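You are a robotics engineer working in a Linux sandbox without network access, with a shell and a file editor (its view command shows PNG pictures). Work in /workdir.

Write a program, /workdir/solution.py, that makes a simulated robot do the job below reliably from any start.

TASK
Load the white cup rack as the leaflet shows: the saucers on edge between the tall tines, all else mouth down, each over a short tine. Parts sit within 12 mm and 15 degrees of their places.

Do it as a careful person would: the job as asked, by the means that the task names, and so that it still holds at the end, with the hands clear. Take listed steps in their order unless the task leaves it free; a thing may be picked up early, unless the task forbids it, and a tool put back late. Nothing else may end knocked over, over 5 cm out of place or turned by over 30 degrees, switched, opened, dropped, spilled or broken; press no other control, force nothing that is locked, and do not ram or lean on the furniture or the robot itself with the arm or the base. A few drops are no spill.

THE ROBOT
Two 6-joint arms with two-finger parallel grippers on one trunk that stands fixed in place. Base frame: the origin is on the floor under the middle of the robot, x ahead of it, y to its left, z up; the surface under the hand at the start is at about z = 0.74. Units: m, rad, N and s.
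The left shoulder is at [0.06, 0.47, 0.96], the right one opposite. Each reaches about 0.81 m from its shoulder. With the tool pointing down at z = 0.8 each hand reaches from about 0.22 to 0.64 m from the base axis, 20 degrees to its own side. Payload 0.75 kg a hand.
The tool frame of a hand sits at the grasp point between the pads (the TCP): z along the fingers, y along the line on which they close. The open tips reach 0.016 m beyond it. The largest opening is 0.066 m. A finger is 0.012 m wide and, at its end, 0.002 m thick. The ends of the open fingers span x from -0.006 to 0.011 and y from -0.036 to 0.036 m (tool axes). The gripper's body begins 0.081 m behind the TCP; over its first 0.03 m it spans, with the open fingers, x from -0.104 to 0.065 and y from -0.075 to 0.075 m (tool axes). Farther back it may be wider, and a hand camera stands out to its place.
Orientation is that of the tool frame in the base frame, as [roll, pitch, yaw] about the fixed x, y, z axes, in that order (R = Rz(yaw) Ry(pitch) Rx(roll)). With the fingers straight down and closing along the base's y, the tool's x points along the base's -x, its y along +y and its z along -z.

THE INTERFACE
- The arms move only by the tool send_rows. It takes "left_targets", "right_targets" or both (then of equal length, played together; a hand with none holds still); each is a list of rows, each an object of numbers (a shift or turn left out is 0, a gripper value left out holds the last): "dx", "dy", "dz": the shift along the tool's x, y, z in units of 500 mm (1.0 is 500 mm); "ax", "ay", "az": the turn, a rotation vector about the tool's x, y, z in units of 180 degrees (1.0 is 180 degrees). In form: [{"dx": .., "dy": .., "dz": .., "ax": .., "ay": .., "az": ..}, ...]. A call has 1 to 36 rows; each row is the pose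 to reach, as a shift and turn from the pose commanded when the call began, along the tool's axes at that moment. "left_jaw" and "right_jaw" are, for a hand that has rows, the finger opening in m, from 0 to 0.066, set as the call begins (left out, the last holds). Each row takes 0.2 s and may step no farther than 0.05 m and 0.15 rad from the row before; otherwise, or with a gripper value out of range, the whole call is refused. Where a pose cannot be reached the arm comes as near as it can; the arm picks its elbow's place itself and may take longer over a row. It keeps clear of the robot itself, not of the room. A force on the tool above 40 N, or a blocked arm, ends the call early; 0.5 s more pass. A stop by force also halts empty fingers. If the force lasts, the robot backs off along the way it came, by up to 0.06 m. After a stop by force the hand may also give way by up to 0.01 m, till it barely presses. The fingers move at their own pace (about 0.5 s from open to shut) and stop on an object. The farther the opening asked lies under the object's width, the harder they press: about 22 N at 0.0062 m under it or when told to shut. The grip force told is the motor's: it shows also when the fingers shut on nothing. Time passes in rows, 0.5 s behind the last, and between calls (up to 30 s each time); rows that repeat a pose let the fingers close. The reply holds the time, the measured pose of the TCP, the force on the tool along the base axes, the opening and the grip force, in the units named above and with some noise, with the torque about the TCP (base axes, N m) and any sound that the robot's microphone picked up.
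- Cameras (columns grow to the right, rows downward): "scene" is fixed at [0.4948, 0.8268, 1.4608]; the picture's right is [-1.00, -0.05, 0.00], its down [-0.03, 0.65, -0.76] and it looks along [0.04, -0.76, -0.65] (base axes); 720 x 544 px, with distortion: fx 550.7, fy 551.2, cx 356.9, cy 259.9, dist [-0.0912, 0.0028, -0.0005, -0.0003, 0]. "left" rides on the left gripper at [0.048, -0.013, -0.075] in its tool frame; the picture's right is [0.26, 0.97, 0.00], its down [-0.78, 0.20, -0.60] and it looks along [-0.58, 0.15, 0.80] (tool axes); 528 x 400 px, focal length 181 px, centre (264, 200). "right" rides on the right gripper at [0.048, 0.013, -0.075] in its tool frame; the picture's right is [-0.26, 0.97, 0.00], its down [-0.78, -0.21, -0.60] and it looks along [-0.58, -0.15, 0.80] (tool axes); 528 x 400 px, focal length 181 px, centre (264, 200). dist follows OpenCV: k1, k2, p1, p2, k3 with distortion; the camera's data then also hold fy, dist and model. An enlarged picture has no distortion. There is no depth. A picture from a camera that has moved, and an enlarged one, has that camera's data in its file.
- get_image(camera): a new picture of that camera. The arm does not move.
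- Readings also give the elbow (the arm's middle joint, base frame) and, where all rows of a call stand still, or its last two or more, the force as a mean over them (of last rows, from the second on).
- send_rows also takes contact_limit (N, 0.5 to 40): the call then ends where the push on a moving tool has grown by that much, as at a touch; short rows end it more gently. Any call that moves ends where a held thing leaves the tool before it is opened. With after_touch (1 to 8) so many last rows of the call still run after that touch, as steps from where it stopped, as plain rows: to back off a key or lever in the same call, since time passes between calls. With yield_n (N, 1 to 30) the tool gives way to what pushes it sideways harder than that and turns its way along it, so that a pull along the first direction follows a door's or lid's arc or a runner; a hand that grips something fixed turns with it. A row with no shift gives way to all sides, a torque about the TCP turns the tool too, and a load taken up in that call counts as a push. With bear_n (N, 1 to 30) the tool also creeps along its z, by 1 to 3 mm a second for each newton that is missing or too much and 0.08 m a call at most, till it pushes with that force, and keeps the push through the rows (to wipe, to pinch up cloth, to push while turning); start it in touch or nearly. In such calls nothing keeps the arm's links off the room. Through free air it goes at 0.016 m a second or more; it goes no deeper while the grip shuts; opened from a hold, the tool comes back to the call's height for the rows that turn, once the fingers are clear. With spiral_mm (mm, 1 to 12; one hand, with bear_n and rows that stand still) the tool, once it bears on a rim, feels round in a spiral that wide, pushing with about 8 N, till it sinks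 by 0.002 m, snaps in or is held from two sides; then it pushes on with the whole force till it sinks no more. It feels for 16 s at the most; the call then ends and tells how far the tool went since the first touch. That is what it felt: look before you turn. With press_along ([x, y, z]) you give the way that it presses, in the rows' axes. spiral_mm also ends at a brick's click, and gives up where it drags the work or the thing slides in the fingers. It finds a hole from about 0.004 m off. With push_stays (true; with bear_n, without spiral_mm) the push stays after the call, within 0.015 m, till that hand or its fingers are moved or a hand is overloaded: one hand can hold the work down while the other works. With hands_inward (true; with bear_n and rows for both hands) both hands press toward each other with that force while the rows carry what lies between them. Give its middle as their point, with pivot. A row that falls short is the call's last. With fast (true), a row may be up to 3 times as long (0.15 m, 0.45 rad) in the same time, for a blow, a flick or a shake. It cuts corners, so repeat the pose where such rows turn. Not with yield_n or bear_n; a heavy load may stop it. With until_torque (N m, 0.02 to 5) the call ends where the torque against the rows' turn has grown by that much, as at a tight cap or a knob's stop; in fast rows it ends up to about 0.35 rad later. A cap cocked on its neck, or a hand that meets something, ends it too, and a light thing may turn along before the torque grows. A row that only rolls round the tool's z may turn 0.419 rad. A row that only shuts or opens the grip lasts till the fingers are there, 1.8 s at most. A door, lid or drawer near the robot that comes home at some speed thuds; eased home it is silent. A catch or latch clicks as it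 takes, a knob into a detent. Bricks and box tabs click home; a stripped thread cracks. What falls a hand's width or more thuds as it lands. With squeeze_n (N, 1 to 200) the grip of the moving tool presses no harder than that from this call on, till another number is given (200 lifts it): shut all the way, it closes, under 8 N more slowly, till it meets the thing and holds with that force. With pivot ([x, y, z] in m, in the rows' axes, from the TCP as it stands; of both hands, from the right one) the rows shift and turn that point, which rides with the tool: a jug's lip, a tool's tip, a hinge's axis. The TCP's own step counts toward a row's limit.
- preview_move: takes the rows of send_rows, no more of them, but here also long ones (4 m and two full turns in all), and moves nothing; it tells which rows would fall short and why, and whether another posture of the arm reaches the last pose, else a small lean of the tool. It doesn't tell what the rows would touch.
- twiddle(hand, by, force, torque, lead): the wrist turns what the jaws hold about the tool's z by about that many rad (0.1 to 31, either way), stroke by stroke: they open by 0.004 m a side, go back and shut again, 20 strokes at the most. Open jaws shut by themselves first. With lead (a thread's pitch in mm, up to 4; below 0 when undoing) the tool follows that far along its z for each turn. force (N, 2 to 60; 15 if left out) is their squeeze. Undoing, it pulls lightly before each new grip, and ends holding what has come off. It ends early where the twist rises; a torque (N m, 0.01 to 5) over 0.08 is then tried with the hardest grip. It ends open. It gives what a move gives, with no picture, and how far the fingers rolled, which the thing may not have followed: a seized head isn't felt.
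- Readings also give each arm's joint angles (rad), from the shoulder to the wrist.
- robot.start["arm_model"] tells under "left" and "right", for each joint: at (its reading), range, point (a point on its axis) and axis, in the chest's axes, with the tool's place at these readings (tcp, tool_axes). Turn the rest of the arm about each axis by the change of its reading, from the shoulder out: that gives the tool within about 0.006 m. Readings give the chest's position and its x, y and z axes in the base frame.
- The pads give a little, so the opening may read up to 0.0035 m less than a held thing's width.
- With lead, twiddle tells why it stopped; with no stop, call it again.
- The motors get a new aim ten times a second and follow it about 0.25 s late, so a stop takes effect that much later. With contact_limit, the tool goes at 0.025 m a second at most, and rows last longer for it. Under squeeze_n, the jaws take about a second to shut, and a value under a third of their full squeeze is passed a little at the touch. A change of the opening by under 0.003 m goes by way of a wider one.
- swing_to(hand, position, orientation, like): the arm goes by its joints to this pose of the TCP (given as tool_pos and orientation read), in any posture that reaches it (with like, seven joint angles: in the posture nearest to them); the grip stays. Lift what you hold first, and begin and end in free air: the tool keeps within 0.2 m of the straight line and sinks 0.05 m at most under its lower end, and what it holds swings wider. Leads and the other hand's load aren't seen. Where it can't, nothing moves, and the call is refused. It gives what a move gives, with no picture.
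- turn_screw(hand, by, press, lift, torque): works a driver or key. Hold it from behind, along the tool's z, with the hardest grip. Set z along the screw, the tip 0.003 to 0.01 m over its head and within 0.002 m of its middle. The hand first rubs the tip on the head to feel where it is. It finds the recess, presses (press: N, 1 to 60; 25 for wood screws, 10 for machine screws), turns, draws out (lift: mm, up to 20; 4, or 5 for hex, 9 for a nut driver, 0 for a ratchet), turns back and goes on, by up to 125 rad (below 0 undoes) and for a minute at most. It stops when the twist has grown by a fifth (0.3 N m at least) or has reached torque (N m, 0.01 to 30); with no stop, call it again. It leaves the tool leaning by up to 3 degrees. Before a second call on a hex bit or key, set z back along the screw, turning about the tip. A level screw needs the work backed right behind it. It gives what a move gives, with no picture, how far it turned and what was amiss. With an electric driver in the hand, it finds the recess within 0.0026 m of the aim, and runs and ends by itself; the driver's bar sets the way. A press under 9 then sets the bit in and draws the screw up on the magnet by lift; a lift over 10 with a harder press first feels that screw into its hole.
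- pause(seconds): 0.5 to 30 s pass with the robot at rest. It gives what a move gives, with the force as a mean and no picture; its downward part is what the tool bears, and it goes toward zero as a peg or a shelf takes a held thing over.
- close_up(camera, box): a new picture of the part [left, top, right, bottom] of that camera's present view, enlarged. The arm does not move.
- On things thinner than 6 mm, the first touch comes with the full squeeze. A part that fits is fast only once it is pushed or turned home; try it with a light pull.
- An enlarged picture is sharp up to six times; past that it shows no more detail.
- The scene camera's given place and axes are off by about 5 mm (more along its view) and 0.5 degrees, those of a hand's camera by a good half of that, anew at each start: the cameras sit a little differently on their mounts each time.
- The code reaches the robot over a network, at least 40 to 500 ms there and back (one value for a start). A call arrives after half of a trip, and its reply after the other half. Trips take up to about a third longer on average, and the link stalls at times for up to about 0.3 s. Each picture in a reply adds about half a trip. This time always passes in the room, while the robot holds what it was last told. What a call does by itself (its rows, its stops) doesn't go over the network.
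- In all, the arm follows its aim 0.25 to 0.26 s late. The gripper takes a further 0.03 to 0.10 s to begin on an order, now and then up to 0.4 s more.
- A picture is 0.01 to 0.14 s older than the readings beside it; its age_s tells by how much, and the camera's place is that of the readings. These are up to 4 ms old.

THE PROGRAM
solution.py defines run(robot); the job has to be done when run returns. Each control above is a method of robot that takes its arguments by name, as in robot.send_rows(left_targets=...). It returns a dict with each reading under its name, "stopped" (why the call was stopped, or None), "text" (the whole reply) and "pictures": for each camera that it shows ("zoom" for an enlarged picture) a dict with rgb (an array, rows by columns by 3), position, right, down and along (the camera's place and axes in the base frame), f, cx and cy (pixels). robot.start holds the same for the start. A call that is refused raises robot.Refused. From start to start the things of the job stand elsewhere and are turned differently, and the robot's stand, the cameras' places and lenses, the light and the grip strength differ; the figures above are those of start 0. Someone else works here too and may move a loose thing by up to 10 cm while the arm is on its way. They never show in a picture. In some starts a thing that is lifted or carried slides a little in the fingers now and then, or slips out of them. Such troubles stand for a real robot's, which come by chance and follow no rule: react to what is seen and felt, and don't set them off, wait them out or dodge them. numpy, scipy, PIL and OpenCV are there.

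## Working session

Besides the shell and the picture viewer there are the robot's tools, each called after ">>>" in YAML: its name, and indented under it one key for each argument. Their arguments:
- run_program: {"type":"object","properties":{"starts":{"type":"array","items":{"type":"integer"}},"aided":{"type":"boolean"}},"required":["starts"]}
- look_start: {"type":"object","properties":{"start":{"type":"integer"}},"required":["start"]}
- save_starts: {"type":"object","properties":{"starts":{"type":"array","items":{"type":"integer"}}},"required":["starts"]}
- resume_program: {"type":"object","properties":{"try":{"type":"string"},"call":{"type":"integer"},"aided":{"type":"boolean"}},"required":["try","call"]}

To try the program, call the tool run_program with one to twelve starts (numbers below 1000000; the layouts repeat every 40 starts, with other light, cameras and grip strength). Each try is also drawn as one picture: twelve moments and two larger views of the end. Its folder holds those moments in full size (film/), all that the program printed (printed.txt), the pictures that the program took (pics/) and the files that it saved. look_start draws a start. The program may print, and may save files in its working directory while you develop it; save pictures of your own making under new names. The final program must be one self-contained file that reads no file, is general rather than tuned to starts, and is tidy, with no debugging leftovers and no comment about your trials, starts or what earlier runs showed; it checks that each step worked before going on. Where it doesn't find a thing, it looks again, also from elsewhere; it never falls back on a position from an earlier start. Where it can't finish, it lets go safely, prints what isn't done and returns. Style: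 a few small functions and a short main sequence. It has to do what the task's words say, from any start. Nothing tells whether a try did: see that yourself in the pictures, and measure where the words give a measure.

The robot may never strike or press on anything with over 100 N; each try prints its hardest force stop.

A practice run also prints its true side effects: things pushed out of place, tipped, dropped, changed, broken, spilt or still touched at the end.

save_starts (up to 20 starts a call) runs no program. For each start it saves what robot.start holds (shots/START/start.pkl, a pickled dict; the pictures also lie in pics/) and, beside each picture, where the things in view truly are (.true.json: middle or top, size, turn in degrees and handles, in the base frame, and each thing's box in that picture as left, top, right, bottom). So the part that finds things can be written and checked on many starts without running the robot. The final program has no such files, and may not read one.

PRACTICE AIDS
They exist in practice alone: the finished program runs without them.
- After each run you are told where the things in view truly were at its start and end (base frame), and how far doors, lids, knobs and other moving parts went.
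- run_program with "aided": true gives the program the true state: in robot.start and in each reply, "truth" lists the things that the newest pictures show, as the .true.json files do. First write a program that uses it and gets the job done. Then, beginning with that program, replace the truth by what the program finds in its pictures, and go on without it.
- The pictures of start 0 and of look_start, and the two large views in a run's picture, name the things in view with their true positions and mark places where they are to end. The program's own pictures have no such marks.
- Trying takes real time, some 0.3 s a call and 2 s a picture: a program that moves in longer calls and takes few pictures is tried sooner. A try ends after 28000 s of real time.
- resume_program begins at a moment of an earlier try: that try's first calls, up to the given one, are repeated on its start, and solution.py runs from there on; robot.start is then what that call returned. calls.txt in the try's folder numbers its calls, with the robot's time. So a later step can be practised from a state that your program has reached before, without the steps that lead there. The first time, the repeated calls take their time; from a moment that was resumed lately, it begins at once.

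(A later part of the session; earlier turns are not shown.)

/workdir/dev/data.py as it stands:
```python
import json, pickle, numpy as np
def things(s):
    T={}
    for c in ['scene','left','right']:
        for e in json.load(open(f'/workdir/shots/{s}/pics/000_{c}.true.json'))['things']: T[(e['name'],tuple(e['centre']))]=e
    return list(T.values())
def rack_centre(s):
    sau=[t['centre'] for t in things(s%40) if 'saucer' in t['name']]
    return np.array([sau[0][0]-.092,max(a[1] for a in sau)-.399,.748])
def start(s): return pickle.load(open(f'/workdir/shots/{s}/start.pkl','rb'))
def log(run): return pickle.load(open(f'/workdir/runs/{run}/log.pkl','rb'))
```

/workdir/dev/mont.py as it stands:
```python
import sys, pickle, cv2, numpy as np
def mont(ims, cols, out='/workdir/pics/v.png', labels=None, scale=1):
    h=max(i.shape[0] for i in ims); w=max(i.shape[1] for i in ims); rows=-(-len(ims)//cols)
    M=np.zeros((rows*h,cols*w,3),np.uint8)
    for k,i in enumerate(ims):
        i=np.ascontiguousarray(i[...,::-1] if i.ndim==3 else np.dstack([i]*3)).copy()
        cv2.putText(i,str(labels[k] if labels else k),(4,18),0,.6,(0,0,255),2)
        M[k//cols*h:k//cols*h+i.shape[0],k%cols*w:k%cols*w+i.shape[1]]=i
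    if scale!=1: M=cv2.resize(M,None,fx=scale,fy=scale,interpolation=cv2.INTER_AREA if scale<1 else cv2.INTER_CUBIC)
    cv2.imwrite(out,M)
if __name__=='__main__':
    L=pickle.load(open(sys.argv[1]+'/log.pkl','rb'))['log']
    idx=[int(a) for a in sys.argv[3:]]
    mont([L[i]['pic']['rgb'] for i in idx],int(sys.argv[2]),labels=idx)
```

```bash
cd /workdir; cp -r src bak/src_021; cat src/[1-9]*.py > bak/solution_021.py; cat dev/sumr.py; python3 dev/sumr.py 021 | cut -c1-220
```

```text
"""events of runs: python3 dev/sumr.py 016 [starts]"""
import sys,glob,re
runs=sorted(glob.glob('/workdir/runs/%s_start*'%sys.argv[1]),key=lambda r:int(r.split('start')[1]))
for r in runs:
    if sys.argv[2:] and r.split('start')[1] not in sys.argv[2:]: continue
    print('---',r.split('/')[-1]); head=''; last=''
    for l in open(r+'/out.txt'):
        l=l.rstrip(); b=l[5:].strip()
        if b.startswith('==== load'): head=re.sub(r'\s+',' ',l); continue
        if b.startswith('check'):
            m=re.search(r'moved \[(.*?)\]',b); v=[float(x) for x in m.group(1).split()]
            e=re.search(r'true-est \[(.*?)\]',b); e=[float(x) for x in e.group(1).split()] if e else [0]
            if max(map(abs,v[:3]))<7 and max(map(abs,e))<6.5: continue
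        elif b.startswith(('scan','refined','before closing','closed','handover','put','rack','verified','letting go')): continue
        if b.startswith('MOVED') and 'glass' in b and 'tools at' in b and False: continue
        if head: print(head); head=''
        if b!=last: print(re.sub(r'\s+',' ',l)[:170])
        last=b
--- 021_start1
 158 ==== load saucer [ 74.3 147.5 69. ] t 357
 173 check left w 4.6 moved [ 0.6 -2.9 11.9 4.2 7.9 1. ] r51 z4.9 slant 1 lean -16 fit 0.55 true-est [-0.7 -0.1 0.3](tool) tilt true 86 est 86 yaw -15
 227 ==== load espresso cup [-33. 141.5 35. ] t 512
 243 check left w 52.3 moved [ 0. 0.1 -16. 0.6 -0.2 0.5] phi 1 h -15 off 1.0 fit 0.30 true-est [-4.3 -1.2 36.1](tool) tilt true 45 est 45 yaw -39
 255 check right w 49.5 moved [ 1.5 1.7 -14. 0.3 19.9 -1.1] phi 170 h 15 off 1.7 fit 0.14 true-est [ 15.3 -2. -20.8](tool) tilt true 61 est 81 yaw -44
 261 the left hand did not get a good hold of the espresso cup
 269 check right w 49.2 moved [ 4.3 -3.1 -19.8 1.7 0.9 0.2] phi 171 h 35 off 3.6 fit 0.20 true-est [ 2.7 2.3 -6. ](tool) tilt true 77 est 82 yaw -26
 321 ==== load espresso cup [-99. 53.5 35. ] t 754
 347 check right w 50.2 moved [-0.2 0.2 8.1 2.5 0.4 -0.9] phi 165 h -3 off 3.3 fit 0.60 true-est [ 0.8 -0.9 -1.3](tool) tilt true 180 est 177 yaw 165
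 490 ==== load shot glass [ 33. -65. 38.] t 1188
 496 MOVED shot glass [ 246. -373. 22.] tilt 0 tools at [908, 214]
 498 the shot glass has been moved
 737 ==== load egg cup [ -99. -142. 30.] t 1816
 792 ==== inspect t 1961
 812 end t 2010 cpu 369 rss 295 wall 2645
--- 021_start9
 241 ==== load espresso cup [-33. 141.5 35. ] t 575
 247 MOVED espresso cup [-63. 254. 27.] tilt 0 tools at [104, 717]
 249 the espresso cup has been moved
 267 MOVED espresso cup [-59. 253. 27.] tilt 0 tools at [10, 718]
 393 ==== load shot glass [ 99. -65. 38.] t 953
 417 MOVED shot glass [225. -32. 12.] tilt 84 tools at [635, 24]
 481 ==== load shot glass [ 33. -65. 38.] t 1213
 507 check left w 35.5 moved [ 0.9 -0.2 8.5 0.7 3.1 1.4] phi 132 h -19 off 7.6 fit 0.60 true-est [-1.1 -0. -2.2](tool) tilt true 177 est 177 yaw -128
 718 ==== load egg cup [ -99. -142. 30.] t 1837
 781 ==== inspect t 2009
 801 end t 2057 cpu 395 rss 297 wall 2702
--- 021_start21
 60 ==== load saucer [74.3 12.5 69. ] t 180
 63 MOVED leaflet [346. 64. 125.] tilt 0 tools at [431, 663]
 72 MOVED grey work board [-0. 0. 38.] tilt 0 tools at [369, 469]
 387 ==== load shot glass [ 99. -142. 38.] t 1100
 427 check right w 37.0 moved [-7. -2.4 4.8 -0.6 -0.3 -0. ] phi 179 h -15 off 6.3 fit 0.54 true-est [1.8 1.7 0.2](tool) tilt true 180 est 179 yaw 131
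 484 ==== load shot glass [ 33. -142. 38.] t 1399
 522 check right w 37.2 moved [-7.5 -1.7 -1.8 0.1 -0.4 -1.5] phi 180 h -10 off 6.6 fit 0.49 true-est [1.8 1.2 1.9](tool) tilt true 177 est 180 yaw -97
 691 ==== load egg cup [ -99. -142. 30.] t 2068
 753 ==== inspect t 2260
 773 end t 2313 cpu 352 rss 295 wall 2878
--- 021_start24
 63 ==== load saucer [74.3 12.5 69. ] t 146
 75 MOVED grey work board [-0. 0. 38.] tilt 0 tools at [409, 560]
 413 ==== load shot glass [ 99. -65. 38.] t 930
 466 check right w 36.5 moved [ 8.2 -0.3 0.1 5.7 -0.1 4.2] phi 120 h -17 off 2.5 fit 0.49 true-est [-0.8 1. -0.8](tool) tilt true 179 est 179 yaw -143
 792 ==== load egg cup [ -99. -142. 30.] t 1902
 851 ==== inspect t 2058
 871 end t 2104 cpu 281 rss 294 wall 2658
--- 021_start26
 59 ==== load saucer [74.3 12.5 69. ] t 171
 69 MOVED grey work board [-0. 0. 38.] tilt 0 tools at [417, 551]
 190 ==== load espresso cup [-33. 53.5 35. ] t 467
 196 MOVED espresso cup [ 4. 225. 27.] tilt 0 tools at [106, 740]
 198 the espresso cup has been moved
 436 ==== load shot glass [ 99. -65. 38.] t 1154
 448 MOVED leaflet [349. 3. 125.] tilt 0 tools at [628, 342]
 489 check right w 40.9 moved [-8.3 -2.4 -2.8 2.8 -0.2 0.5] phi 150 h 4 off 3.9 fit 0.60 true-est [-0.5 1.6 -1.2](tool) tilt true 176 est 178 yaw 77
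 765 ==== load egg cup [ -99. -142. 30.] t 2122
 816 ==== inspect t 2274
 836 end t 2326 cpu 383 rss 296 wall 2866
--- 021_start31
 104 ==== load saucer [74.3 57.5 69. ] t 280
 124 approach missed [ 4.3 -2. 5.7] [ 1.5 -3.2 -2.9 -0.6 0.1 -0.2] force [-9.3, -16.2, -3.5] q2 1.46
 337 ==== load espresso cup [-99. 141.5 35. ] t 804
 366 check right w 50.6 moved [-8.2 3. -2.6 -1.2 2.9 0.2] phi 87 h -6 off 2.3 fit 0.49 true-est [ 0.6 0.2 -0.4](tool) tilt true 125 est 125 yaw 41
 462 ==== load shot glass [ 99. -142. 38.] t 1166
 469 MOVED shot glass [ 30. -252. 30.] tilt 0 tools at [797, 104]
 470 the shot glass has been moved
 783 ==== load egg cup [ -99. -142. 30.] t 2026
 840 ==== inspect t 2189
 860 end t 2235 cpu 363 rss 297 wall 2812
--- 021_start32
 353 ==== load shot glass [ 99. -65. 38.] t 846
 408 check right w 35.5 moved [-3.5 -1.2 7.1 1.6 4.3 2.8] phi 160 h -18 off 6.6 fit 0.58 true-est [-0.2 -1.1 -0.8](tool) tilt true 176 est 175 yaw 58
 704 ==== load egg cup [ -99. -142. 30.] t 1781
 764 ==== inspect t 1934
 768 NOT THERE aucer [-0.7 -5.6 1.4 3.7 3.5 -0.4] fit 0.16 true-est [ 0.4 2.1 -0.4] tilt true 98 est 94 yaw 3
 784 ==== load saucer [74.3 12.5 69. ] t 1979
 788 the saucer is not where it was
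 838 no saucer is to be seen
1245 ==== inspect t 3177
1265 end t 3225 cpu 558 rss 295 wall 3557
--- 021_start35
 748 ==== load egg cup [ -99. -142. 30.] t 1845
 799 ==== inspect t 1971
 818 end t 2009 cpu 338 rss 299 wall 2663
```

View /workdir/runs/021_start32/film.png

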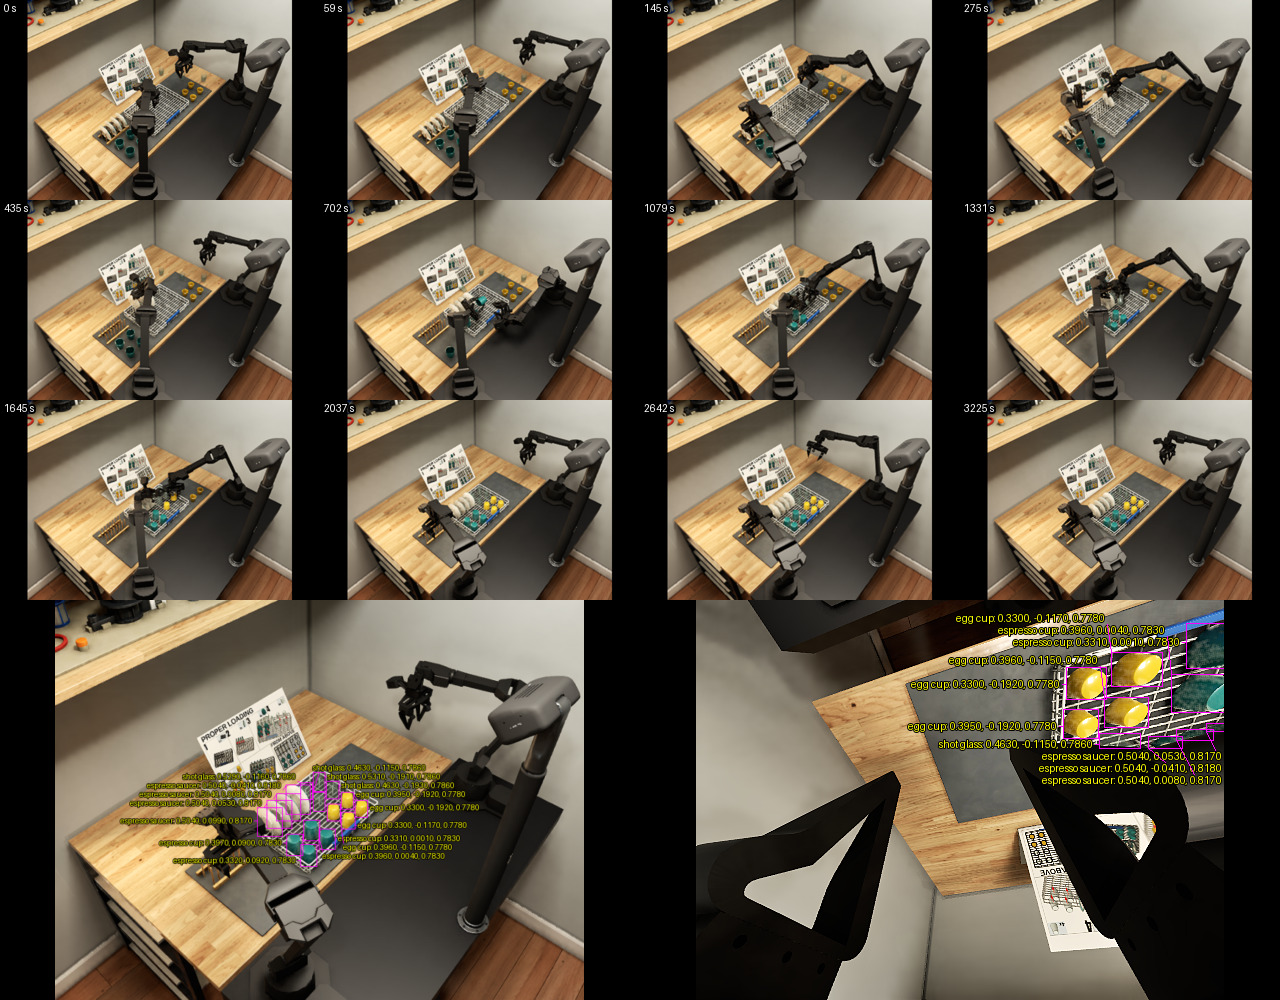

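```bash
cd /workdir; sed -n '/^ 227/,/^ 321/p' runs/021_start1/out.txt | cut -c1-200; cat dev/show.py; cat dev/lib.py; python3 dev/show.py 021_1:243:check
```

```text
 227   verified o cup [ 0.5 -1.1 -2.1 -0.1 -0.1 -2.6] fit 0.63 true-est [0.5 0.6 2.1] tilt true 180 est 180 yaw 35
 227 ==== load espresso cup [-33.  141.5  35. ] t 512
 232 scan o cup [-24. 284.  28.] 0.59 t1; o cup [-115.  286.   29.] 0.60 t1; o cup [-114.  382.   27.] 0.59 t2;
 235   refined [-1.3  0.1  0.   0.   0.   3.1] fit 0.62 true-est [-1.1 -1.9 -0.4] tilt true 0 est 2 yaw -90
 237   before closing left true-est [-0.2 -2.2  0.3](tool) tilt true 0 est 2 yaw -90
 238   closed left w 51.7 phi 0 h 2 off 0.3 tool tilt 2 true-est [-0.4 -0.9  0.4](tool) tilt true 0 est 2 yaw -90
 239  handover
 243   check left w 52.3 moved [  0.    0.1 -16.    0.6  -0.2   0.5] phi 1 h -15 off 1.0 fit 0.30 true-est [-4.3 -1.2 36.1](tool) tilt true 45 est 45 yaw -39
 247   before closing right true-est [ 17.1  -3.7 -33.5](tool) tilt true 45 est 45 yaw -39
 248   closed right w 49.5 phi 151 h 1 off 0.3 tool tilt 106 true-est [ 15.8  -0.6 -34.2](tool) tilt true 45 est 45 yaw -39
 251  handover
 255   check right w 49.5 moved [  1.5   1.7 -14.    0.3  19.9  -1.1] phi 170 h 15 off 1.7 fit 0.14 true-est [ 15.3  -2.  -20.8](tool) tilt true 61 est 81 yaw -44
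 260   before closing left true-est [-0.7  8.8 22.5](tool) tilt true 61 est 81 yaw -44
 261 the left hand did not get a good hold of the espresso cup
 265  handover
 269   check right w 49.2 moved [  4.3  -3.1 -19.8   1.7   0.9   0.2] phi 171 h 35 off 3.6 fit 0.20 true-est [ 2.7  2.3 -6. ](tool) tilt true 77 est 82 yaw -26
 272   before closing left true-est [ 2.1 -0.3  6.1](tool) tilt true 77 est 82 yaw -27
 273   closed left w 53.8 phi 0 h 14 off 2.8 tool tilt 82 true-est [2.1 1.  6.2](tool) tilt true 77 est 82 yaw -28
 276  handover
 280   check left w 53.9 moved [ 4.5  2.1  5.8 -4.9  1.  -1.2] phi 5 h 20 off 5.8 fit 0.56 true-est [-1.5 -0.2  0.2](tool) tilt true 65 est 65 yaw -42
 283   before closing right true-est [-0.3 -1.4 -1.2](tool) tilt true 65 est 65 yaw -42
 284   closed right w 51.5 phi 90 h 3 off 2.3 tool tilt 25 true-est [-1.2 -1.6 -0.8](tool) tilt true 65 est 65 yaw -42
 287  handover
 291   check right w 51.5 moved [-1.7  1.4  1.6  0.9 -0.2 -4.9] phi 90 h 1 off 3.6 fit 0.50 true-est [ 2.2 -0.1 -0.5](tool) tilt true 111 est 108 yaw -73
 298   before closing left true-est [-2.6 -1.4 -2.4](tool) tilt true 111 est 108 yaw -73
 299   closed left w 50.9 phi 179 h -10 off 0.1 tool tilt 72 true-est [-3.3 -0.1 -1.7](tool) tilt true 113 est 108 yaw -71
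 302  put
 306   check left w 50.9 moved [-4.4  0.7 -0.   1.4 -5.9  3.9] phi 173 h -10 off 2.5 fit 0.61 true-est [ 0.4 -0.5 -1.5](tool) tilt true 175 est 174 yaw 20
 306  put
 311   check left w 50.9 moved [-0.9 -2.6  0.9  1.1  0.5 -3.4] phi 174 h -9 off 3.8 fit 0.57 true-est [-0.2  0.5 -1.5](tool) tilt true 179 est 179 yaw -66
 317   letting go true-est [ 0.  -0.1  0.6] tilt true 180 est 180 yaw -69
 321   verified o cup [-0.5 -1.4 -1.6  0.2 -0.2  3.5] fit 0.52 true-est [-0.5 -0.1  1.6] tilt true 180 est 180 yaw -69
"""show fits: show.py run:n[:tag] ..."""
exec(open('/workdir/dev/lib.py').read())
def true_at(D,n,kind,p):
    for k in range(n,max(n-6,0),-1):
        c=[t for t in D['log'][k-1][2].get('truth') or [] if t['name'].endswith(kind.name)]
        if c:
            t=min(c,key=lambda t:length(apply(D['keep']['fix'],t['centre'])-p)); return apply(D['keep']['fix'],t['centre']),t
    return None,None
if __name__=='__main__':
    ims=[];lab=[];Ds={}
    for a in sys.argv[1:]:
        run,n,*tag=a.split(':'); run=run.replace('_','_start'); D=Ds.setdefault(run,None) or data.log(run); Ds[run]=D
        views,kind,poses=fit_of(run,D,int(n),*tag)
        for v in views:
            im=None
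            for P in poses[-1:] if len(poses)==2 and tag!=['scan'] else poses: im=draw(v,kind,P,im=im)
            if im is None: im=v.rgb.copy()
            if len(poses):
                p,t=true_at(D,int(n),kind,poses[-1][:3,3])
                if p is not None: dots(im,v.project(p),(255,0,0),3); dots(im,v.project(poses[-1][:3,3]),(255,0,255),2)
            ims.append(cv2.resize(im,(495,375))); lab.append(a)
    mont(ims,4 if len(ims)>6 else 2 if len(ims)<5 else 3,labels=lab)
import glob, sys, pickle, numpy as np
sys.path.insert(0,'/workdir/dev')
for f in sorted(glob.glob('/workdir/src/[1-9]*.py')): exec(compile(open(f).read(),f,'exec'))
import data
from mont import mont
np.set_printoptions(precision=4, suppress=True, linewidth=200)
def diff(A, B): return np.r_[(B[:3, 3] - A[:3, 3]) * 1000, np.degrees(turn_of(B[:3, :3] @ A[:3, :3].T))].round(1)
class Fake:
    def __init__(s,start): s.start=start
def dots(im,px,col=(255,0,0),r=1):
    for u in px.reshape(-1,2):
        if np.abs(u).max()<5000: cv2.circle(im,tuple(np.round(u).astype(int).tolist()),r,col,-1)
    return im
def pics(run):
    """(index, picture) of a recorded run"""
    D=data.log(run); return D,[(i,list(o['pictures'].values())[0]) for i,(n,k,o) in enumerate(D['log']) if o.get('pictures')]
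def arms_of(D):
    A={a.side:a for a in both_arms(Fake(D['start']))}
    for s,a in A.items(): a.offset,a.mount,a.told_mount=D['keep']['cal'][s]
    return A
def views_of(run):
    """D, arms, list of (side, tag, calibrated view)"""
    D=data.log(run); A=arms_of(D); out=[]
    for i,(side,tag) in D['keep']['tags'].items():
        v=View(list(D['log'][i][2]['pictures'].values())[0]); v.pose=A[side].camera(v); out.append((side,tag,v))
    return D,A,out
def fix_of(D):
    s=[t['centre'] for t in D['start']['truth'] if 'saucer' in t['name']]
    return D['keep']['rack']@inverse(pose(np.eye(3),[s[0][0]-.090,max(t[1] for t in s)-.399,MAT]))
KINDS_BY={'espresso saucer':SAUCER,'espresso cup':CUP,'shot glass':GLASS,'egg cup':EGG_CUP}
def draw(v,kind,P,col=(255,0,255),im=None,hid=True):
    if im is None:
        im=v.rgb.copy()
        if hid: im[v.hidden]=im[v.hidden]//2+np.uint8([0,0,60])
    dots(im,Outline(v,kind.hull[24:] if kind is SAUCER else kind.hull,P[None],.002).pixels,col,1)
    if kind is SAUCER: dots(im,v.project(apply(P,kind.well)),(255,255,0),1)
    return im
def truths(D):
    T={}
    for o in [D['start']]+[o for n,k,o in D['log']]:
        for t in o.get('truth') or []: T.setdefault((t['name'],tuple(np.round(t['centre'],2))),t)
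    return list(T.values())
def own_mask(v,arm,w=OPEN):
    T=v.pose@inverse(arm.mount); v.hide([apply(T,f) for f in gripper(w)[:3]])
def picture(run,n):
    calls=[int(l.split()[0]) for l in open('/workdir/runs/%s/calls.txt'%run) if 'get_image' in l or 'close_up' in l]
    F=sorted((f for f in glob.glob('/workdir/runs/%s/pics/*.png'%run) if '/000_' not in f),key=lambda f:int(f.split('/')[-1].split('_')[0]))
    return cv2.imread(F[calls.index(n)-len(calls)])[...,::-1].copy()
def fit_of(run,D,n,tag=None):
    e=[f for f in D['keep']['fits'] if f[0]==n and tag in (None,f[1])][-1]; views=[]
    for k,P,f,c,h in e[3]:
        v=View.__new__(View); v.rgb=picture(run,k); v.pose=v.told=P; v.focal=f; v.centre=c; v.layers={}; v.n=k
        v.hidden=np.unpackbits(h)[:v.rgb.shape[0]*v.rgb.shape[1]].reshape(v.rgb.shape[:2])>0; views.append(v)
    return views,KINDS[e[2]],e[4]
def trace(run,a,b,side,name):
    D=data.log(run); A=arms_of(D)[side]; fix=D['keep']['fix']; rk=inverse(D['keep']['rack'])
    for n in range(a,b+1):
        nm,k,o=D['log'][n-1]
        if side+'_joint angles' in o: A.read(o)
        T=A.pose; c=[t for t in o.get('truth') or [] if name in t['name']]
        s=''
        if c:
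            t=min(c,key=lambda t:length(apply(fix,t['centre'])-T[:3,3])); p=apply(fix,t['centre']); s='thing %s in tool %s tilt %d yaw %d'%((1000*apply(rk,p)).round(1),(1000*apply(inverse(T),p)).round(1),t['tilt'],t['yaw'])
        print(n,nm[:4],'%.1f'%o.get('t',0),'tcp',(1000*apply(rk,T[:3,3])).round(1),'w%.1f'%(1000*A.width),o.get(side+'_force',''),s,{a:b for a,b in k.items() if 'jaw' in a} or '')

def true_at(D,n,kind,p):
    for k in range(n,max(n-6,0),-1):
        c=[t for t in D['log'][k-1][2].get('truth') or [] if t['name'].endswith(kind.name)]
        if c:
            t=min(c,key=lambda t:length(apply(D['keep']['fix'],t['centre'])-p)); return apply(D['keep']['fix'],t['centre']),t
    return None,None
def cases(runs,kinds,tags):
    """logged fits: (label, D, n, views, kind, poses, arms at that time)"""
    for r in sorted(sum((glob.glob('/workdir/runs/%s'%(a if 'start' in a else a+'_start*')) for a in runs),[])):
        run=r.split('/')[-1]; D=data.log(run); A=arms_of(D)
        for f in D['keep']['fits']:
            if f[1] in tags and KINDS[f[2]] in kinds:
                o=next(D['log'][k][2] for k in range(f[0]-1,0,-1) if 'left_width' in D['log'][k][2])
                for a in A.values(): a.read(o)
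                views,kind,poses=fit_of(run,D,f[0],f[1]); yield '%s:%d'%(run.replace('start',''),f[0]),D,f[0],views,kind,poses,A
def state(run,n):
    """the cell as it was at call n of a recorded run"""
    D=data.log(run); k=max(i for i in D['keep']['snap'] if i<=n); S=D['keep']['snap'][k]
    cell=Cell.__new__(Cell); cell.arms=both_arms(Fake(D['start'])); cell.tried=np.zeros((0,3)); cell.unrest=0; cell.random=np.random.default_rng(0)
    def thing(d): t=Thing.__new__(Thing); vars(t).update(d,kind=KINDS[d['kind']]); return t
    o=next(D['log'][i][2] for i in range(n-1,0,-1) if 'left_width' in D['log'][i][2])
    for a,d,l in zip(cell.arms,S['arms'],S['loads']):
        vars(a).update(d); a.read(o); a.load=l and thing(l)
        f=[f for f in D['keep']['fits'] if k<f[0]<=n and f[1]=='check']
        if a.load and f: a.load.pose=f[-1][4][-1]; a.load.grip=inverse(a.pose)@a.load.pose
    vars(cell).update(S['cell']); cell.things=[thing(d) for d in S['things']]
    return D,cell
```

View /workdir/pics/v.png

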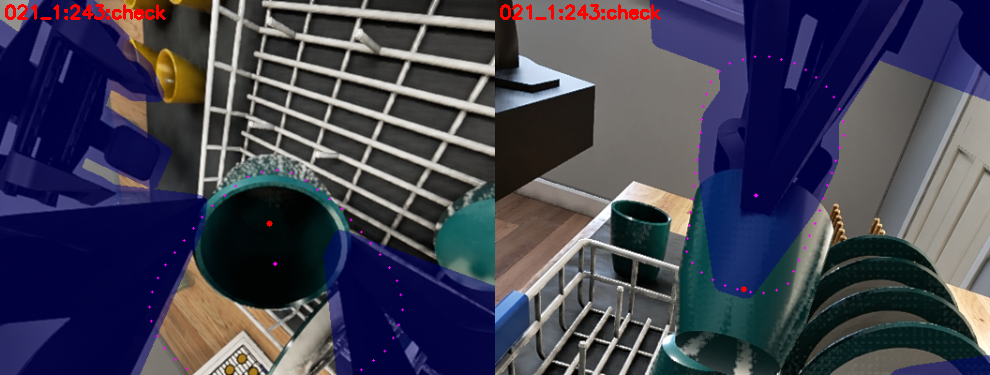

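```bash
cd /workdir; cat dev/t55.py; cat dev/slides.py; cat dev/stats.py; python3 dev/show.py 021_32:768:verify 021_1:255:check; grep -n "verified\|NOT THERE" runs/021_start32/out.txt | tail -32 | cut -c1-150
```

```text
"""in-hand fits offline: t55.py kind runs..."""
exec(open('/workdir/dev/lib.py').read())
import time
K=KINDS[int(sys.argv[1])]; E=[]; ims=[]; lab=[]; t0=time.process_time()
for label,D,n,views,kind,(guess,old),A in cases(sys.argv[2:],[K],['check']):
    h=min((a for a in A.values() if a.width<.06 and not (K is SAUCER and a.width>.012)),key=lambda a:length(a.pose[:3,3]-guess[:3,3]),default=None)
    r,c=label.split(":")
    if h is None or int(c)>={"016_33":670,"016_5":655,"016_7":120}.get(r,9999) or label=="016_1:469": continue
    T=h.pose
    P=in_hand(views,kind,T,inverse(T)@guess)
    p,t=true_at(D,n,kind,P[:3,3])
    if p is None: continue
    e=1000*(p-P[:3,3])@T[:3,:3]; eo=1000*(p-old[:3,3])@T[:3,:3]; dt=t['tilt']-np.degrees(angle(P[:3,2],Z)); f=fitness(views,kind,P)[0]
    E.append(np.r_[e,dt,f,length(e),length(eo)])
    if length(e)>4.5 or abs(dt)>6:
        print(label,h.side,'w%.1f'%(1000*h.width),'new',e.round(1),'old',eo.round(1),'tilt %.0f fit %.2f'%(dt,f))
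        for v in views: im=draw(v,kind,P); dots(im,v.project(p),(255,0,0),3); dots(im,v.project(P[:3,3]),(255,0,255),2); ims.append(cv2.resize(im,(495,375))); lab.append(label)
E=np.array(E); print(len(E),'med',np.median(E,0).round(2),'p90',np.percentile(abs(E),90,axis=0).round(1),'fit p5 %.2f'%np.percentile(E[:,4],5),'cpu %.1f'%((time.process_time()-t0)/len(E)))
if ims: mont(ims[:12],4,labels=lab)
"""true motion of held things in the tool frame between calls"""
exec(open('/workdir/dev/lib.py').read())
for r in sorted(sum((glob.glob('/workdir/runs/%s_start*'%a) for a in sys.argv[1:]),[])):
    run=r.split('/')[-1]; D=data.log(run); A=arms_of(D); fix=D['keep']['fix']; last={}; shut={'left':0,'right':0}; held=0; T=0
    for n,(nm,k,o) in enumerate(D['log'],1):
        if nm!='send_rows': continue
        for s,a in A.items():
            a.read(o)
            if s+'_jaw' in k:
                if k[s+'_jaw']==0 and not shut[s]: shut[s]=n; held+=1
                if k[s+'_jaw']>0: shut[s]=0
            c=[(length(apply(fix,t['centre'])-a.pose[:3,3]),t) for t in o.get('truth') or [] if t['name'] in KINDS_BY]
            if not shut[s] or not c: last[s]=last.get(s) if shut[s] else None; continue
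            d,t=min(c,key=lambda e:e[0])
            if a.width<.001:
                if last.get(s): print(run,n,s,'EMPTY, closed at',shut[s]); last[s]=None
                continue
            if d>.075: continue
            p=apply(inverse(a.pose),apply(fix,t['centre'])); g=-a.pose[2,:3]
            if last.get(s) and length((p-last[s][0])[::2])>.005:
                print(run,n,s,t['name'][-6:],'closed',shut[s],'from',(1000*last[s][0]).round(),'by',(1000*(p-last[s][0])).round(1),'w %.1f->%.1f'%(1000*last[s][1],1000*a.width),'g',last[s][2].round(1),g.round(1),'both' if all(shut.values()) else '')
            last[s]=(p,a.width,g)
    print(run,'grips',held)
import sys,glob,re,numpy as np
from collections import defaultdict
S=defaultdict(list)
for r in sorted(sum((glob.glob('/workdir/runs/%s_start*'%a) for a in sys.argv[1:]),[])):
    kind=stage=''
    for l in open(r+'/out.txt'):
        b=l[5:].strip()
        if b.startswith('==== load'): kind=b.split('[')[0][10:].strip(); stage='pick'
        if b in('handover','put'): stage=b
        e=re.search(r'true-est \[(.*?)\].*tilt true (\d+) est (\d+)',b)
        if e:
            f=re.search(r'fit (\S+)',b)
            S[kind,stage,b.split()[0]].append([float(x) for x in e.group(1).split()]+[int(e.group(2))-int(e.group(3)),float(f.group(1)) if f else 0])
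for k,v in sorted(S.items()):
    v=np.array(v); d=np.linalg.norm(v[:,:3],axis=1)
    print('%-13s %-9s %-8s n%3d'%(*k,len(v)),'med',np.median(v[:,:3],0).round(1),'|.|p50',np.median(abs(v[:,:4]),0).round(1),'p90',np.percentile(abs(v[:,:4]),90,axis=0).round(1),'max %.0f'%d.max(),'fit p10 %.2f p50 %.2f'%tuple(np.percentile(v[:,4],[10,50])))
229: 768   NOT THERE aucer [-0.7 -5.6  1.4  3.7  3.5 -0.4] fit 0.16 true-est [ 0.4  2.1 -0.4] tilt true 98 est 94 yaw 3
230: 768   verified aucer [-0.6  0.5 -0.2 -1.7 -1.4  1.1] fit 0.29 true-est [0.3 0.  0.2] tilt true 89 est 88 yaw -1
231: 768   verified aucer [-1.1  0.7 -0.4 -1.1 -2.2  1.3] fit 0.43 true-est [ 0.8 -0.2  0.4] tilt true 89 est 89 yaw -2
232: 768   verified aucer [-0.1  1.2  1.5 -1.4  1.3 -0.3] fit 0.43 true-est [-0.2  0.3 -1.5] tilt true 89 est 89 yaw -6
233: 772   verified o cup [-1.   0.1 -0.3 -0.4 -0.5  1.5] fit 0.53 true-est [0.  0.3 0.3] tilt true 180 est 179 yaw 10
234: 772   verified o cup [-0.6 -1.7 -0.2  1.1 -1.2 -0.1] fit 0.53 true-est [0.7 0.2 0.2] tilt true 180 est 178 yaw -167
235: 772   verified o cup [-0.2 -2.4 -0.6  0.1 -0.6 -1.9] fit 0.56 true-est [ 0.2 -0.1  0.6] tilt true 180 est 179 yaw 174
236: 772   verified o cup [ 0.4  0.3 -0.6  0.3  0.8 -8.7] fit 0.46 true-est [0.6 0.2 0.6] tilt true 180 est 179 yaw -168
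237: 777   verified glass [ 0.5 -0.5  0.3  0.3  0.1  7.6] fit 0.53 true-est [-0.4 -0.5 -0.3] tilt true 180 est 180 yaw 62
238: 777   verified glass [ 2.4  1.2 -0.5 -0.2 -0.7 -4.2] fit 0.55 true-est [-0.4 -0.2  0.5] tilt true 180 est 179 yaw -35
239: 777   verified glass [0.4 0.7 0.4 0.6 0.  5.8] fit 0.53 true-est [-0.4 -0.7 -0.4] tilt true 180 est 179 yaw -99
240: 777   verified glass [ 0.7 -0.6  0.7 -0.2 -0.  -7.9] fit 0.56 true-est [-0.7 -0.4 -0.7] tilt true 180 est 180 yaw 101
241: 781   verified g cup [-0.6 -0.1 -0.9 -0.1 -0.1 -2.6] fit 0.67 true-est [-0.4  0.1  0.9] tilt true 180 est 180 yaw 109
242: 781   verified g cup [-1.3 -0.6 -0.8 -0.3  0.   0.2] fit 0.70 true-est [-0.7  0.6  0.8] tilt true 180 est 180 yaw 101
243: 781   verified g cup [-0.5 -1.9 -1.5 -0.4 -0.3 -1.4] fit 0.67 true-est [-0.5 -0.1  1.5] tilt true 180 est 180 yaw -61
244: 781   verified g cup [-0.7 -0.1 -1.  -0.3 -0.   2.7] fit 0.65 true-est [-0.3  0.1  1. ] tilt true 180 est 180 yaw -154
357:1249   verified aucer [-0.5  0.3 -1.5 -1.3  1.2  1.2] fit 0.30 true-est [0.2 0.2 1.5] tilt true 89 est 89 yaw -1
358:1249   verified aucer [-0.5  0.5 -0.8 -1.6 -1.   1.4] fit 0.44 true-est [ 0.2 -0.   0.8] tilt true 89 est 88 yaw -2
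359:1249   verified aucer [-0.2  1.2 -0.6 -1.3  0.1 -0.5] fit 0.47 true-est [-0.1  0.3  0.6] tilt true 89 est 89 yaw -6
360:1249   verified aucer [-1.  -4.8  2.9  1.  -2.7 -2. ] fit 0.19 true-est [ 0.7  1.3 -1.9] tilt true 98 est 91 yaw 3
361:1253   verified o cup [-0.8 -0.4 -2.8 -0.2 -0.2  1.2] fit 0.55 true-est [-0.2  0.9  2.8] tilt true 180 est 180 yaw 10
362:1253   verified o cup [-0.6 -1.  -0.9  0.3 -0.2 -2.8] fit 0.48 true-est [ 0.7 -0.5  0.9] tilt true 180 est 180 yaw -167
363:1253   verified o cup [-0.7 -2.9 -3.3  0.3 -0.3 -3.3] fit 0.54 true-est [0.8 0.4 3.3] tilt true 180 est 180 yaw 174
364:1253   verified o cup [ 0.4  1.4 -1.8  0.9  0.1  2.7] fit 0.52 true-est [ 0.6 -0.8  1.8] tilt true 180 est 179 yaw -168
365:1258   verified glass [ 0.1 -1.4  0.2 -0.  -0.1  1.1] fit 0.49 true-est [-0.1  0.4 -0.2] tilt true 180 est 180 yaw 62
366:1258   verified glass [ 1.7  1.  -0.1 -0.1  0.  -0.1] fit 0.53 true-est [0.2 0.1 0.1] tilt true 180 est 180 yaw -35
367:1258   verified glass [ 0.1  0.2 -0.1  0.6  0.2 -0.6] fit 0.47 true-est [-0.1 -0.2  0.1] tilt true 180 est 179 yaw -99
368:1258   verified glass [ 0.3 -0.7 -0.1 -0.3  0.1 -1.5] fit 0.54 true-est [-0.3 -0.3  0.1] tilt true 180 est 180 yaw 101
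369:1262   verified g cup [-1.1  1.  -2.6  0.5 -0.5 -1.1] fit 0.67 true-est [ 0.1 -1.   2.6] tilt true 180 est 179 yaw 109
370:1262   verified g cup [-1.7  0.2 -2.3  0.1  0.1 -5.1] fit 0.64 true-est [-0.3 -0.2  2.3] tilt true 180 est 180 yaw 101
371:1262   verified g cup [-1.1 -1.  -2.7  0.5  0.3  2.2] fit 0.66 true-est [ 0.2 -1.   2.7] tilt true 180 est 179 yaw -61
372:1262   verified g cup [-1.5  0.6 -2.5  0.1  0.6  1. ] fit 0.70 true-est [ 0.5 -0.6  2.5] tilt true 180 est 179 yaw -154
```

View /workdir/pics/v.png

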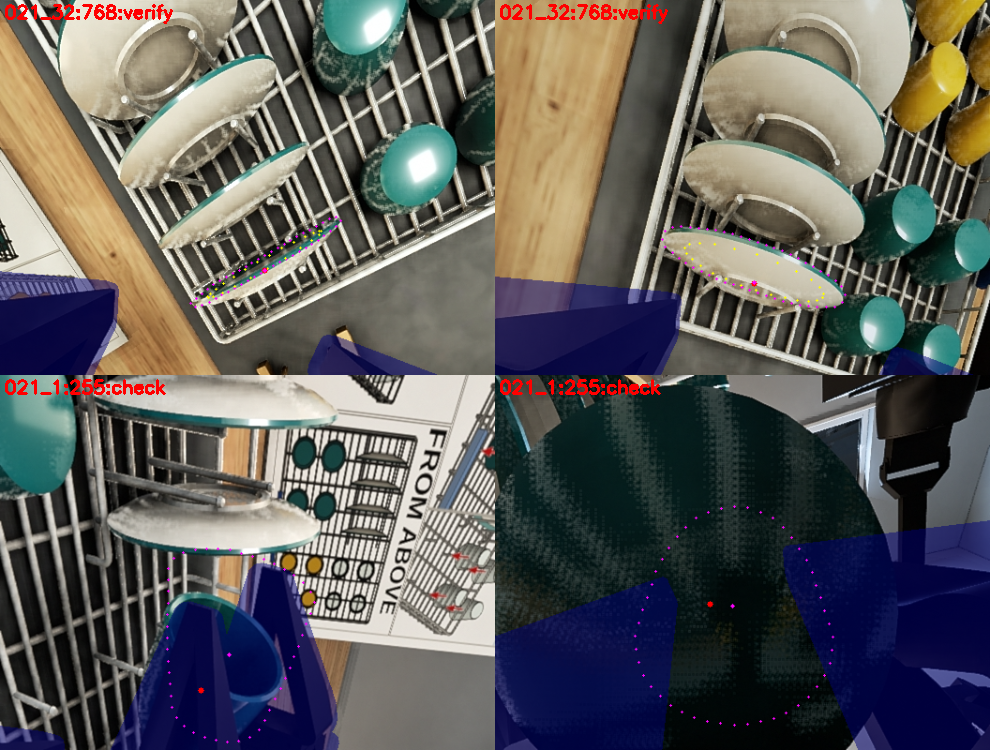

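```bash
cd /workdir; export OMP_NUM_THREADS=1 OPENBLAS_NUM_THREADS=1; ls runs | sed 's/_start.*//' | uniq -c | tail -9; python3 dev/slides.py 016 020 021 | grep -v "both" | cut -c1-170
```

```text
      2 013
      2 014
      8 015
      8 016
      2 017
      1 018
      2 019
      8 020
      8 021
016_start0 grips 34
016_start1 311 right so cup closed 307 from [ 5. -0.  8.] by [ 3.8 -1.4 -4.3] w 52.6->52.6 g [ 1.  -0.1  0. ] [-0.3  0.   1. ] 
016_start1 470 right  glass closed 463 from [-3. -4. 10.] by [6.1 1.4 4.9] w 41.1->39.6 g [0.2 0.3 0.9] [0.2 0.3 0.9] 
016_start1 474 right  glass closed 463 from [ 4. -3. 15.] by [ 5.   1.  -0.5] w 39.6->39.1 g [0.2 0.3 0.9] [0.2 0.3 0.9] 
016_start1 478 right EMPTY, closed at 463
016_start1 509 right  glass closed 506 from [ 4.  2. 17.] by [-1.8  0.2  4.9] w 41.8->41.8 g [ 0. -0.  1.] [ 0.  -0.9  0.3] 
016_start1 grips 34
016_start14 197 right saucer closed 188 from [18. -9. 43.] by [ 2.9 -4.8 -5. ] w 4.4->5.3 g [ 0.6 -0.2  0.8] [ 0.6 -0.2  0.8] 
016_start14 210 right saucer closed 188 from [19. -7. 43.] by [ -9.2   2.7 -13.9] w 4.2->4.2 g [ 0.6 -0.2  0.8] [ 0.6 -0.1  0.8] 
016_start14 211 right saucer closed 188 from [10. -4. 29.] by [11.5 -6.9 11.9] w 4.2->4.2 g [ 0.6 -0.1  0.8] [ 0.6 -0.2  0.8] 
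016_start14 226 right saucer closed 188 from [ 18. -12.  39.] by [-4.8 -1.9 -3.4] w 5.4->6.5 g [ 0.8 -0.2  0.6] [ 0.8 -0.2  0.6] 
016_start14 grips 6
016_start2 122 left saucer closed 121 from [  3. -10.  46.] by [ 4.8 -1.7 12.8] w 3.9->3.7 g [ 0.2 -0.2  1. ] [ 0.2 -0.2  1. ] 
016_start2 grips 6
016_start24 grips 22
016_start33 594 right  glass closed 577 from [14.  3. 18.] by [-16.   -5.8  -6.8] w 36.8->36.8 g [0.5 0.  0.8] [0.5 0.1 0.9] 
016_start33 595 right  glass closed 577 from [-2. -3. 11.] by [8.6 3.1 7.9] w 36.8->36.8 g [0.5 0.1 0.9] [0.5 0.  0.9] 
016_start33 grips 28
016_start5 379 left so cup closed 375 from [ 5.  2. 17.] by [-5.4 -1.3 -4.6] w 50.7->51.0 g [-0.7 -0.7  0. ] [0. 0. 1.] 
016_start5 433 left so cup closed 429 from [ 3.  1. 17.] by [-5.2 -1.4 -3.6] w 51.7->51.7 g [-0.7 -0.7  0.1] [0.3 0.  1. ] 
016_start5 631 left  glass closed 627 from [12. -0. 15.] by [-7.   1.3  1.7] w 37.6->36.9 g [-0.7 -0.3  0.6] [ 0.7 -0.   0.7] 
016_start5 705 right  glass closed 686 from [ 8. -4. 27.] by [ 5.4  1.1 -3.3] w 43.3->42.7 g [-0.2 -0.2  1. ] [-0.2 -0.2  1. ] 
016_start5 707 right  glass closed 686 from [12. -2. 24.] by [ 5.3  0.7 -4.6] w 42.7->43.1 g [-0.2 -0.2  1. ] [-0.2 -0.2  1. ] 
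016_start5 708 right  glass closed 686 from [17. -2. 20.] by [  1.4   1.5 -25. ] w 43.1->42.6 g [-0.2 -0.2  1. ] [-0.2 -0.2  1. ] 
016_start5 709 right  glass closed 686 from [19. -0. -5.] by [-5.6  0.2 -7.7] w 42.6->42.3 g [-0.2 -0.2  1. ] [-0.2 -0.2  1. ] 
016_start5 grips 28
016_start7 grips 4
020_start1 474 right EMPTY, closed at 473
020_start1 552 right  glass closed 549 from [ 2. -1.  6.] by [ 4.6 -0.7  2.9] w 39.9->39.9 g [-0.1  0.7  0.7] [-0.7  0.   0.7] 
020_start1 634 right  glass closed 632 from [-0.  2.  6.] by [4.9 0.  2.9] w 38.9->38.9 g [ 0.5 -0.   0.9] [-0.9  0.   0.3] 
020_start1 940 right gg cup closed 938 from [ 3.  2. 10.] by [ 2.7 -0.3  4.9] w 41.2->41.1 g [ 0. -0.  1.] [-0.9 -0.5 -0. ] 
020_start1 grips 33
020_start14 241 left so cup closed 239 from [ 2. -2.  8.] by [0.7 2.2 5.2] w 52.0->52.0 g [-0.  -0.1  1. ] [-0.  1.  0.] 
020_start14 445 right  glass closed 441 from [12. -2. 17.] by [-5.2  3.9 -3.7] w 37.7->37.7 g [-0.8 -0.5  0.3] [0.5 0.  0.9] 
020_start14 472 right  glass closed 470 from [ 3.  2. 17.] by [-0.6  1.2  5.9] w 41.5->41.5 g [ 0. -0.  1.] [ 0.3 -0.6  0.7] 
020_start14 grips 39
020_start2 72 left saucer closed 71 from [  2. -10.  47.] by [10.6 -1.9 14. ] w 4.3->4.0 g [ 0.2 -0.2  0.9] [ 0.2 -0.2  1. ] 
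020_start2 112 left saucer closed 111 from [  3. -10.  48.] by [13.9 -2.7 18.3] w 4.4->2.8 g [ 0.3 -0.2  0.9] [ 0.3 -0.2  0.9] 
020_start2 132 right saucer closed 128 from [ 13. -12.  48.] by [ 1.1  3.6 -5.9] w 4.5->4.1 g [-0.2 -0.2  1. ] [ 0.4 -0.1  0.9] 
020_start2 411 right so cup closed 407 from [ 4. -3. 17.] by [ 5.9  4.1 -0.9] w 51.2->51.2 g [-0.7  0.7  0.2] [0.3 0.  1. ] 
020_start2 grips 37
020_start24 511 right  glass closed 507 from [19.  1. 16.] by [-4.6 -1.7 -2.2] w 35.9->35.9 g [-0.9  0.3  0.2] [ 0.7 -0.   0.7] 
020_start24 567 right  glass closed 563 from [-1.  0. 19.] by [-5.6 -1.6  0.5] w 36.9->36.9 g [-0.8 -0.6  0.2] [-0.5  0.   0.9] 
020_start24 grips 37
020_start3 148 right saucer closed 140 from [ 13. -13.  50.] by [ 17.4 -10.    8.6] w 4.4->4.4 g [ 0.7 -0.2  0.7] [ 0.7 -0.2  0.7] 
020_start3 149 right saucer closed 140 from [ 31. -23.  59.] by [-20.   10.7  -8.8] w 4.4->4.4 g [ 0.7 -0.2  0.7] [ 0.7 -0.2  0.7] 
020_start3 grips 39
020_start33 334 right so cup closed 330 from [12.  0.  6.] by [ 6.4 -0.9  1.2] w 49.8->49.0 g [-0.7  0.2  0.7] [ 0.7 -0.   0.7] 
020_start33 395 right EMPTY, closed at 394
020_start33 grips 34
020_start5 302 left so cup closed 298 from [ 1.  1. 18.] by [-4.6 -0.1 -2.6] w 50.0->50.0 g [-0.8 -0.3  0.6] [-0. -0.  1.] 
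020_start5 352 left so cup closed 348 from [ 3.  2. 17.] by [-4.5 -2.5 -2.9] w 51.2->51.2 g [-0.6 -0.8  0.2] [0.3 0.  1. ] 
020_start5 452 right  glass closed 438 from [15.  0. 19.] by [-4.5 -1.1  2.7] w 36.4->36.2 g [ 0.4 -0.1  0.9] [ 0.4 -0.1  0.9] 
020_start5 533 left  glass closed 529 from [11. -0. 16.] by [-6.1  0.7  0.8] w 37.3->37.3 g [-0.7 -0.3  0.6] [ 0.7 -0.   0.7] 
020_start5 680 left gg cup closed 676 from [4. 0. 6.] by [-6.8  1.7 -1.5] w 43.0->43.0 g [-0.9 -0.4  0.2] [ 0.5 -0.   0.9] 
020_start5 758 left gg cup closed 754 from [ 4. -1. 16.] by [-5.4  1.6 -1.4] w 39.6->39.6 g [-0.8 -0.5  0.2] [ 0.3 -0.   1. ] 
020_start5 grips 35
020_start7 473 right  glass closed 471 from [ 4.  2. 19.] by [ 2.6 -0.6  4.4] w 40.7->40.7 g [-0. -0.  1.] [-0.5 -0.8  0.4] 
020_start7 524 right  glass closed 522 from [ 9.  3. 19.] by [ 4.6 -1.9  4.7] w 42.1->42.1 g [0.5 0.  0.9] [-0.5 -0.8  0.3] 
020_start7 grips 35
021_start1 169 left saucer closed 168 from [ 4. -8. 49.] by [-1.4 -2.3  9.3] w 4.1->4.7 g [-0.  -0.2  1. ] [-0.  -0.2  1. ] 
021_start1 213 right so cup closed 209 from [2. 2. 4.] by [-4.7 -1.2 -2.8] w 52.5->52.5 g [-0.9 -0.3  0.2] [0.3 0.  1. ] 
021_start1 239 left so cup closed 238 from [ 2. -1. 10.] by [-1.2 -0.7 20.2] w 51.7->52.4 g [-0. -0.  1.] [-0. -0.  1.] 
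021_start1 379 right so cup closed 375 from [ 2. -0.  8.] by [-5.4  0.3 -0.2] w 51.7->51.7 g [-0.7 -0.   0.7] [ 0.6 -0.3  0.7] 
021_start1 709 right gg cup closed 707 from [0. 2. 9.] by [ 1.1 -1.8  5.2] w 42.0->42.0 g [-0. -0.  1.] [-1. -0.  0.] 
021_start1 grips 36
021_start21 grips 34
021_start24 grips 42
021_start26 328 right so cup closed 324 from [ 6.  0. 16.] by [-5.   0.  -1.3] w 50.9->50.9 g [-0.9  0.4  0.1] [ 0.5 -0.   0.9] 
021_start26 486 right  glass closed 482 from [ 2. -0.  9.] by [-6.7 -0.9 -4.2] w 40.9->40.9 g [-0.9  0.3  0.3] [0.5 0.  0.9] 
021_start26 739 right gg cup closed 737 from [3. 0. 9.] by [3.4 1.9 4.4] w 41.7->41.7 g [-0.  0.  1.] [-0.9 -0.5  0. ] 
021_start26 grips 34
021_start31 grips 38
021_start32 grips 36
021_start35 128 right saucer closed 124 from [ 12. -10.  49.] by [-4.5  3.2 -2.9] w 4.4->4.4 g [-0.8 -0.3  0.5] [ 0.5 -0.2  0.8] 
021_start35 171 right saucer closed 167 from [ 24. -10.  45.] by [-4.9  2.  -1.2] w 4.4->4.4 g [-0.7 -0.3  0.7] [ 0.7 -0.2  0.7] 
021_start35 283 right so cup closed 279 from [ 8. -2. 16.] by [-4.9  4.1 -4.5] w 51.5->51.5 g [-1.   0.   0.2] [0.5 0.  0.9] 
021_start35 321 right so cup closed 317 from [1. 4. 6.] by [-0.2 -2.6 -5.7] w 51.5->51.5 g [ 0.2 -1.  -0. ] [ 0. -0.  1.] 
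021_start35 356 right so cup closed 352 from [ 8. -2. 18.] by [-4.   3.1 -4.4] w 51.6->51.6 g [-0.9  0.2  0.4] [0.3 0.  1. ] 
021_start35 grips 37
021_start9 493 right  glass closed 491 from [3. 2. 5.] by [ 3.5 -0.1  4.1] w 38.8->38.8 g [-0.  0.  1.] [-0.5 -0.8  0.3] 
021_start9 597 right gg cup closed 595 from [-0.  2.  8.] by [3.8 0.1 3.5] w 41.1->41.1 g [-0. -0.  1.] [-0.  -0.9  0.4] 
021_start9 grips 33
```

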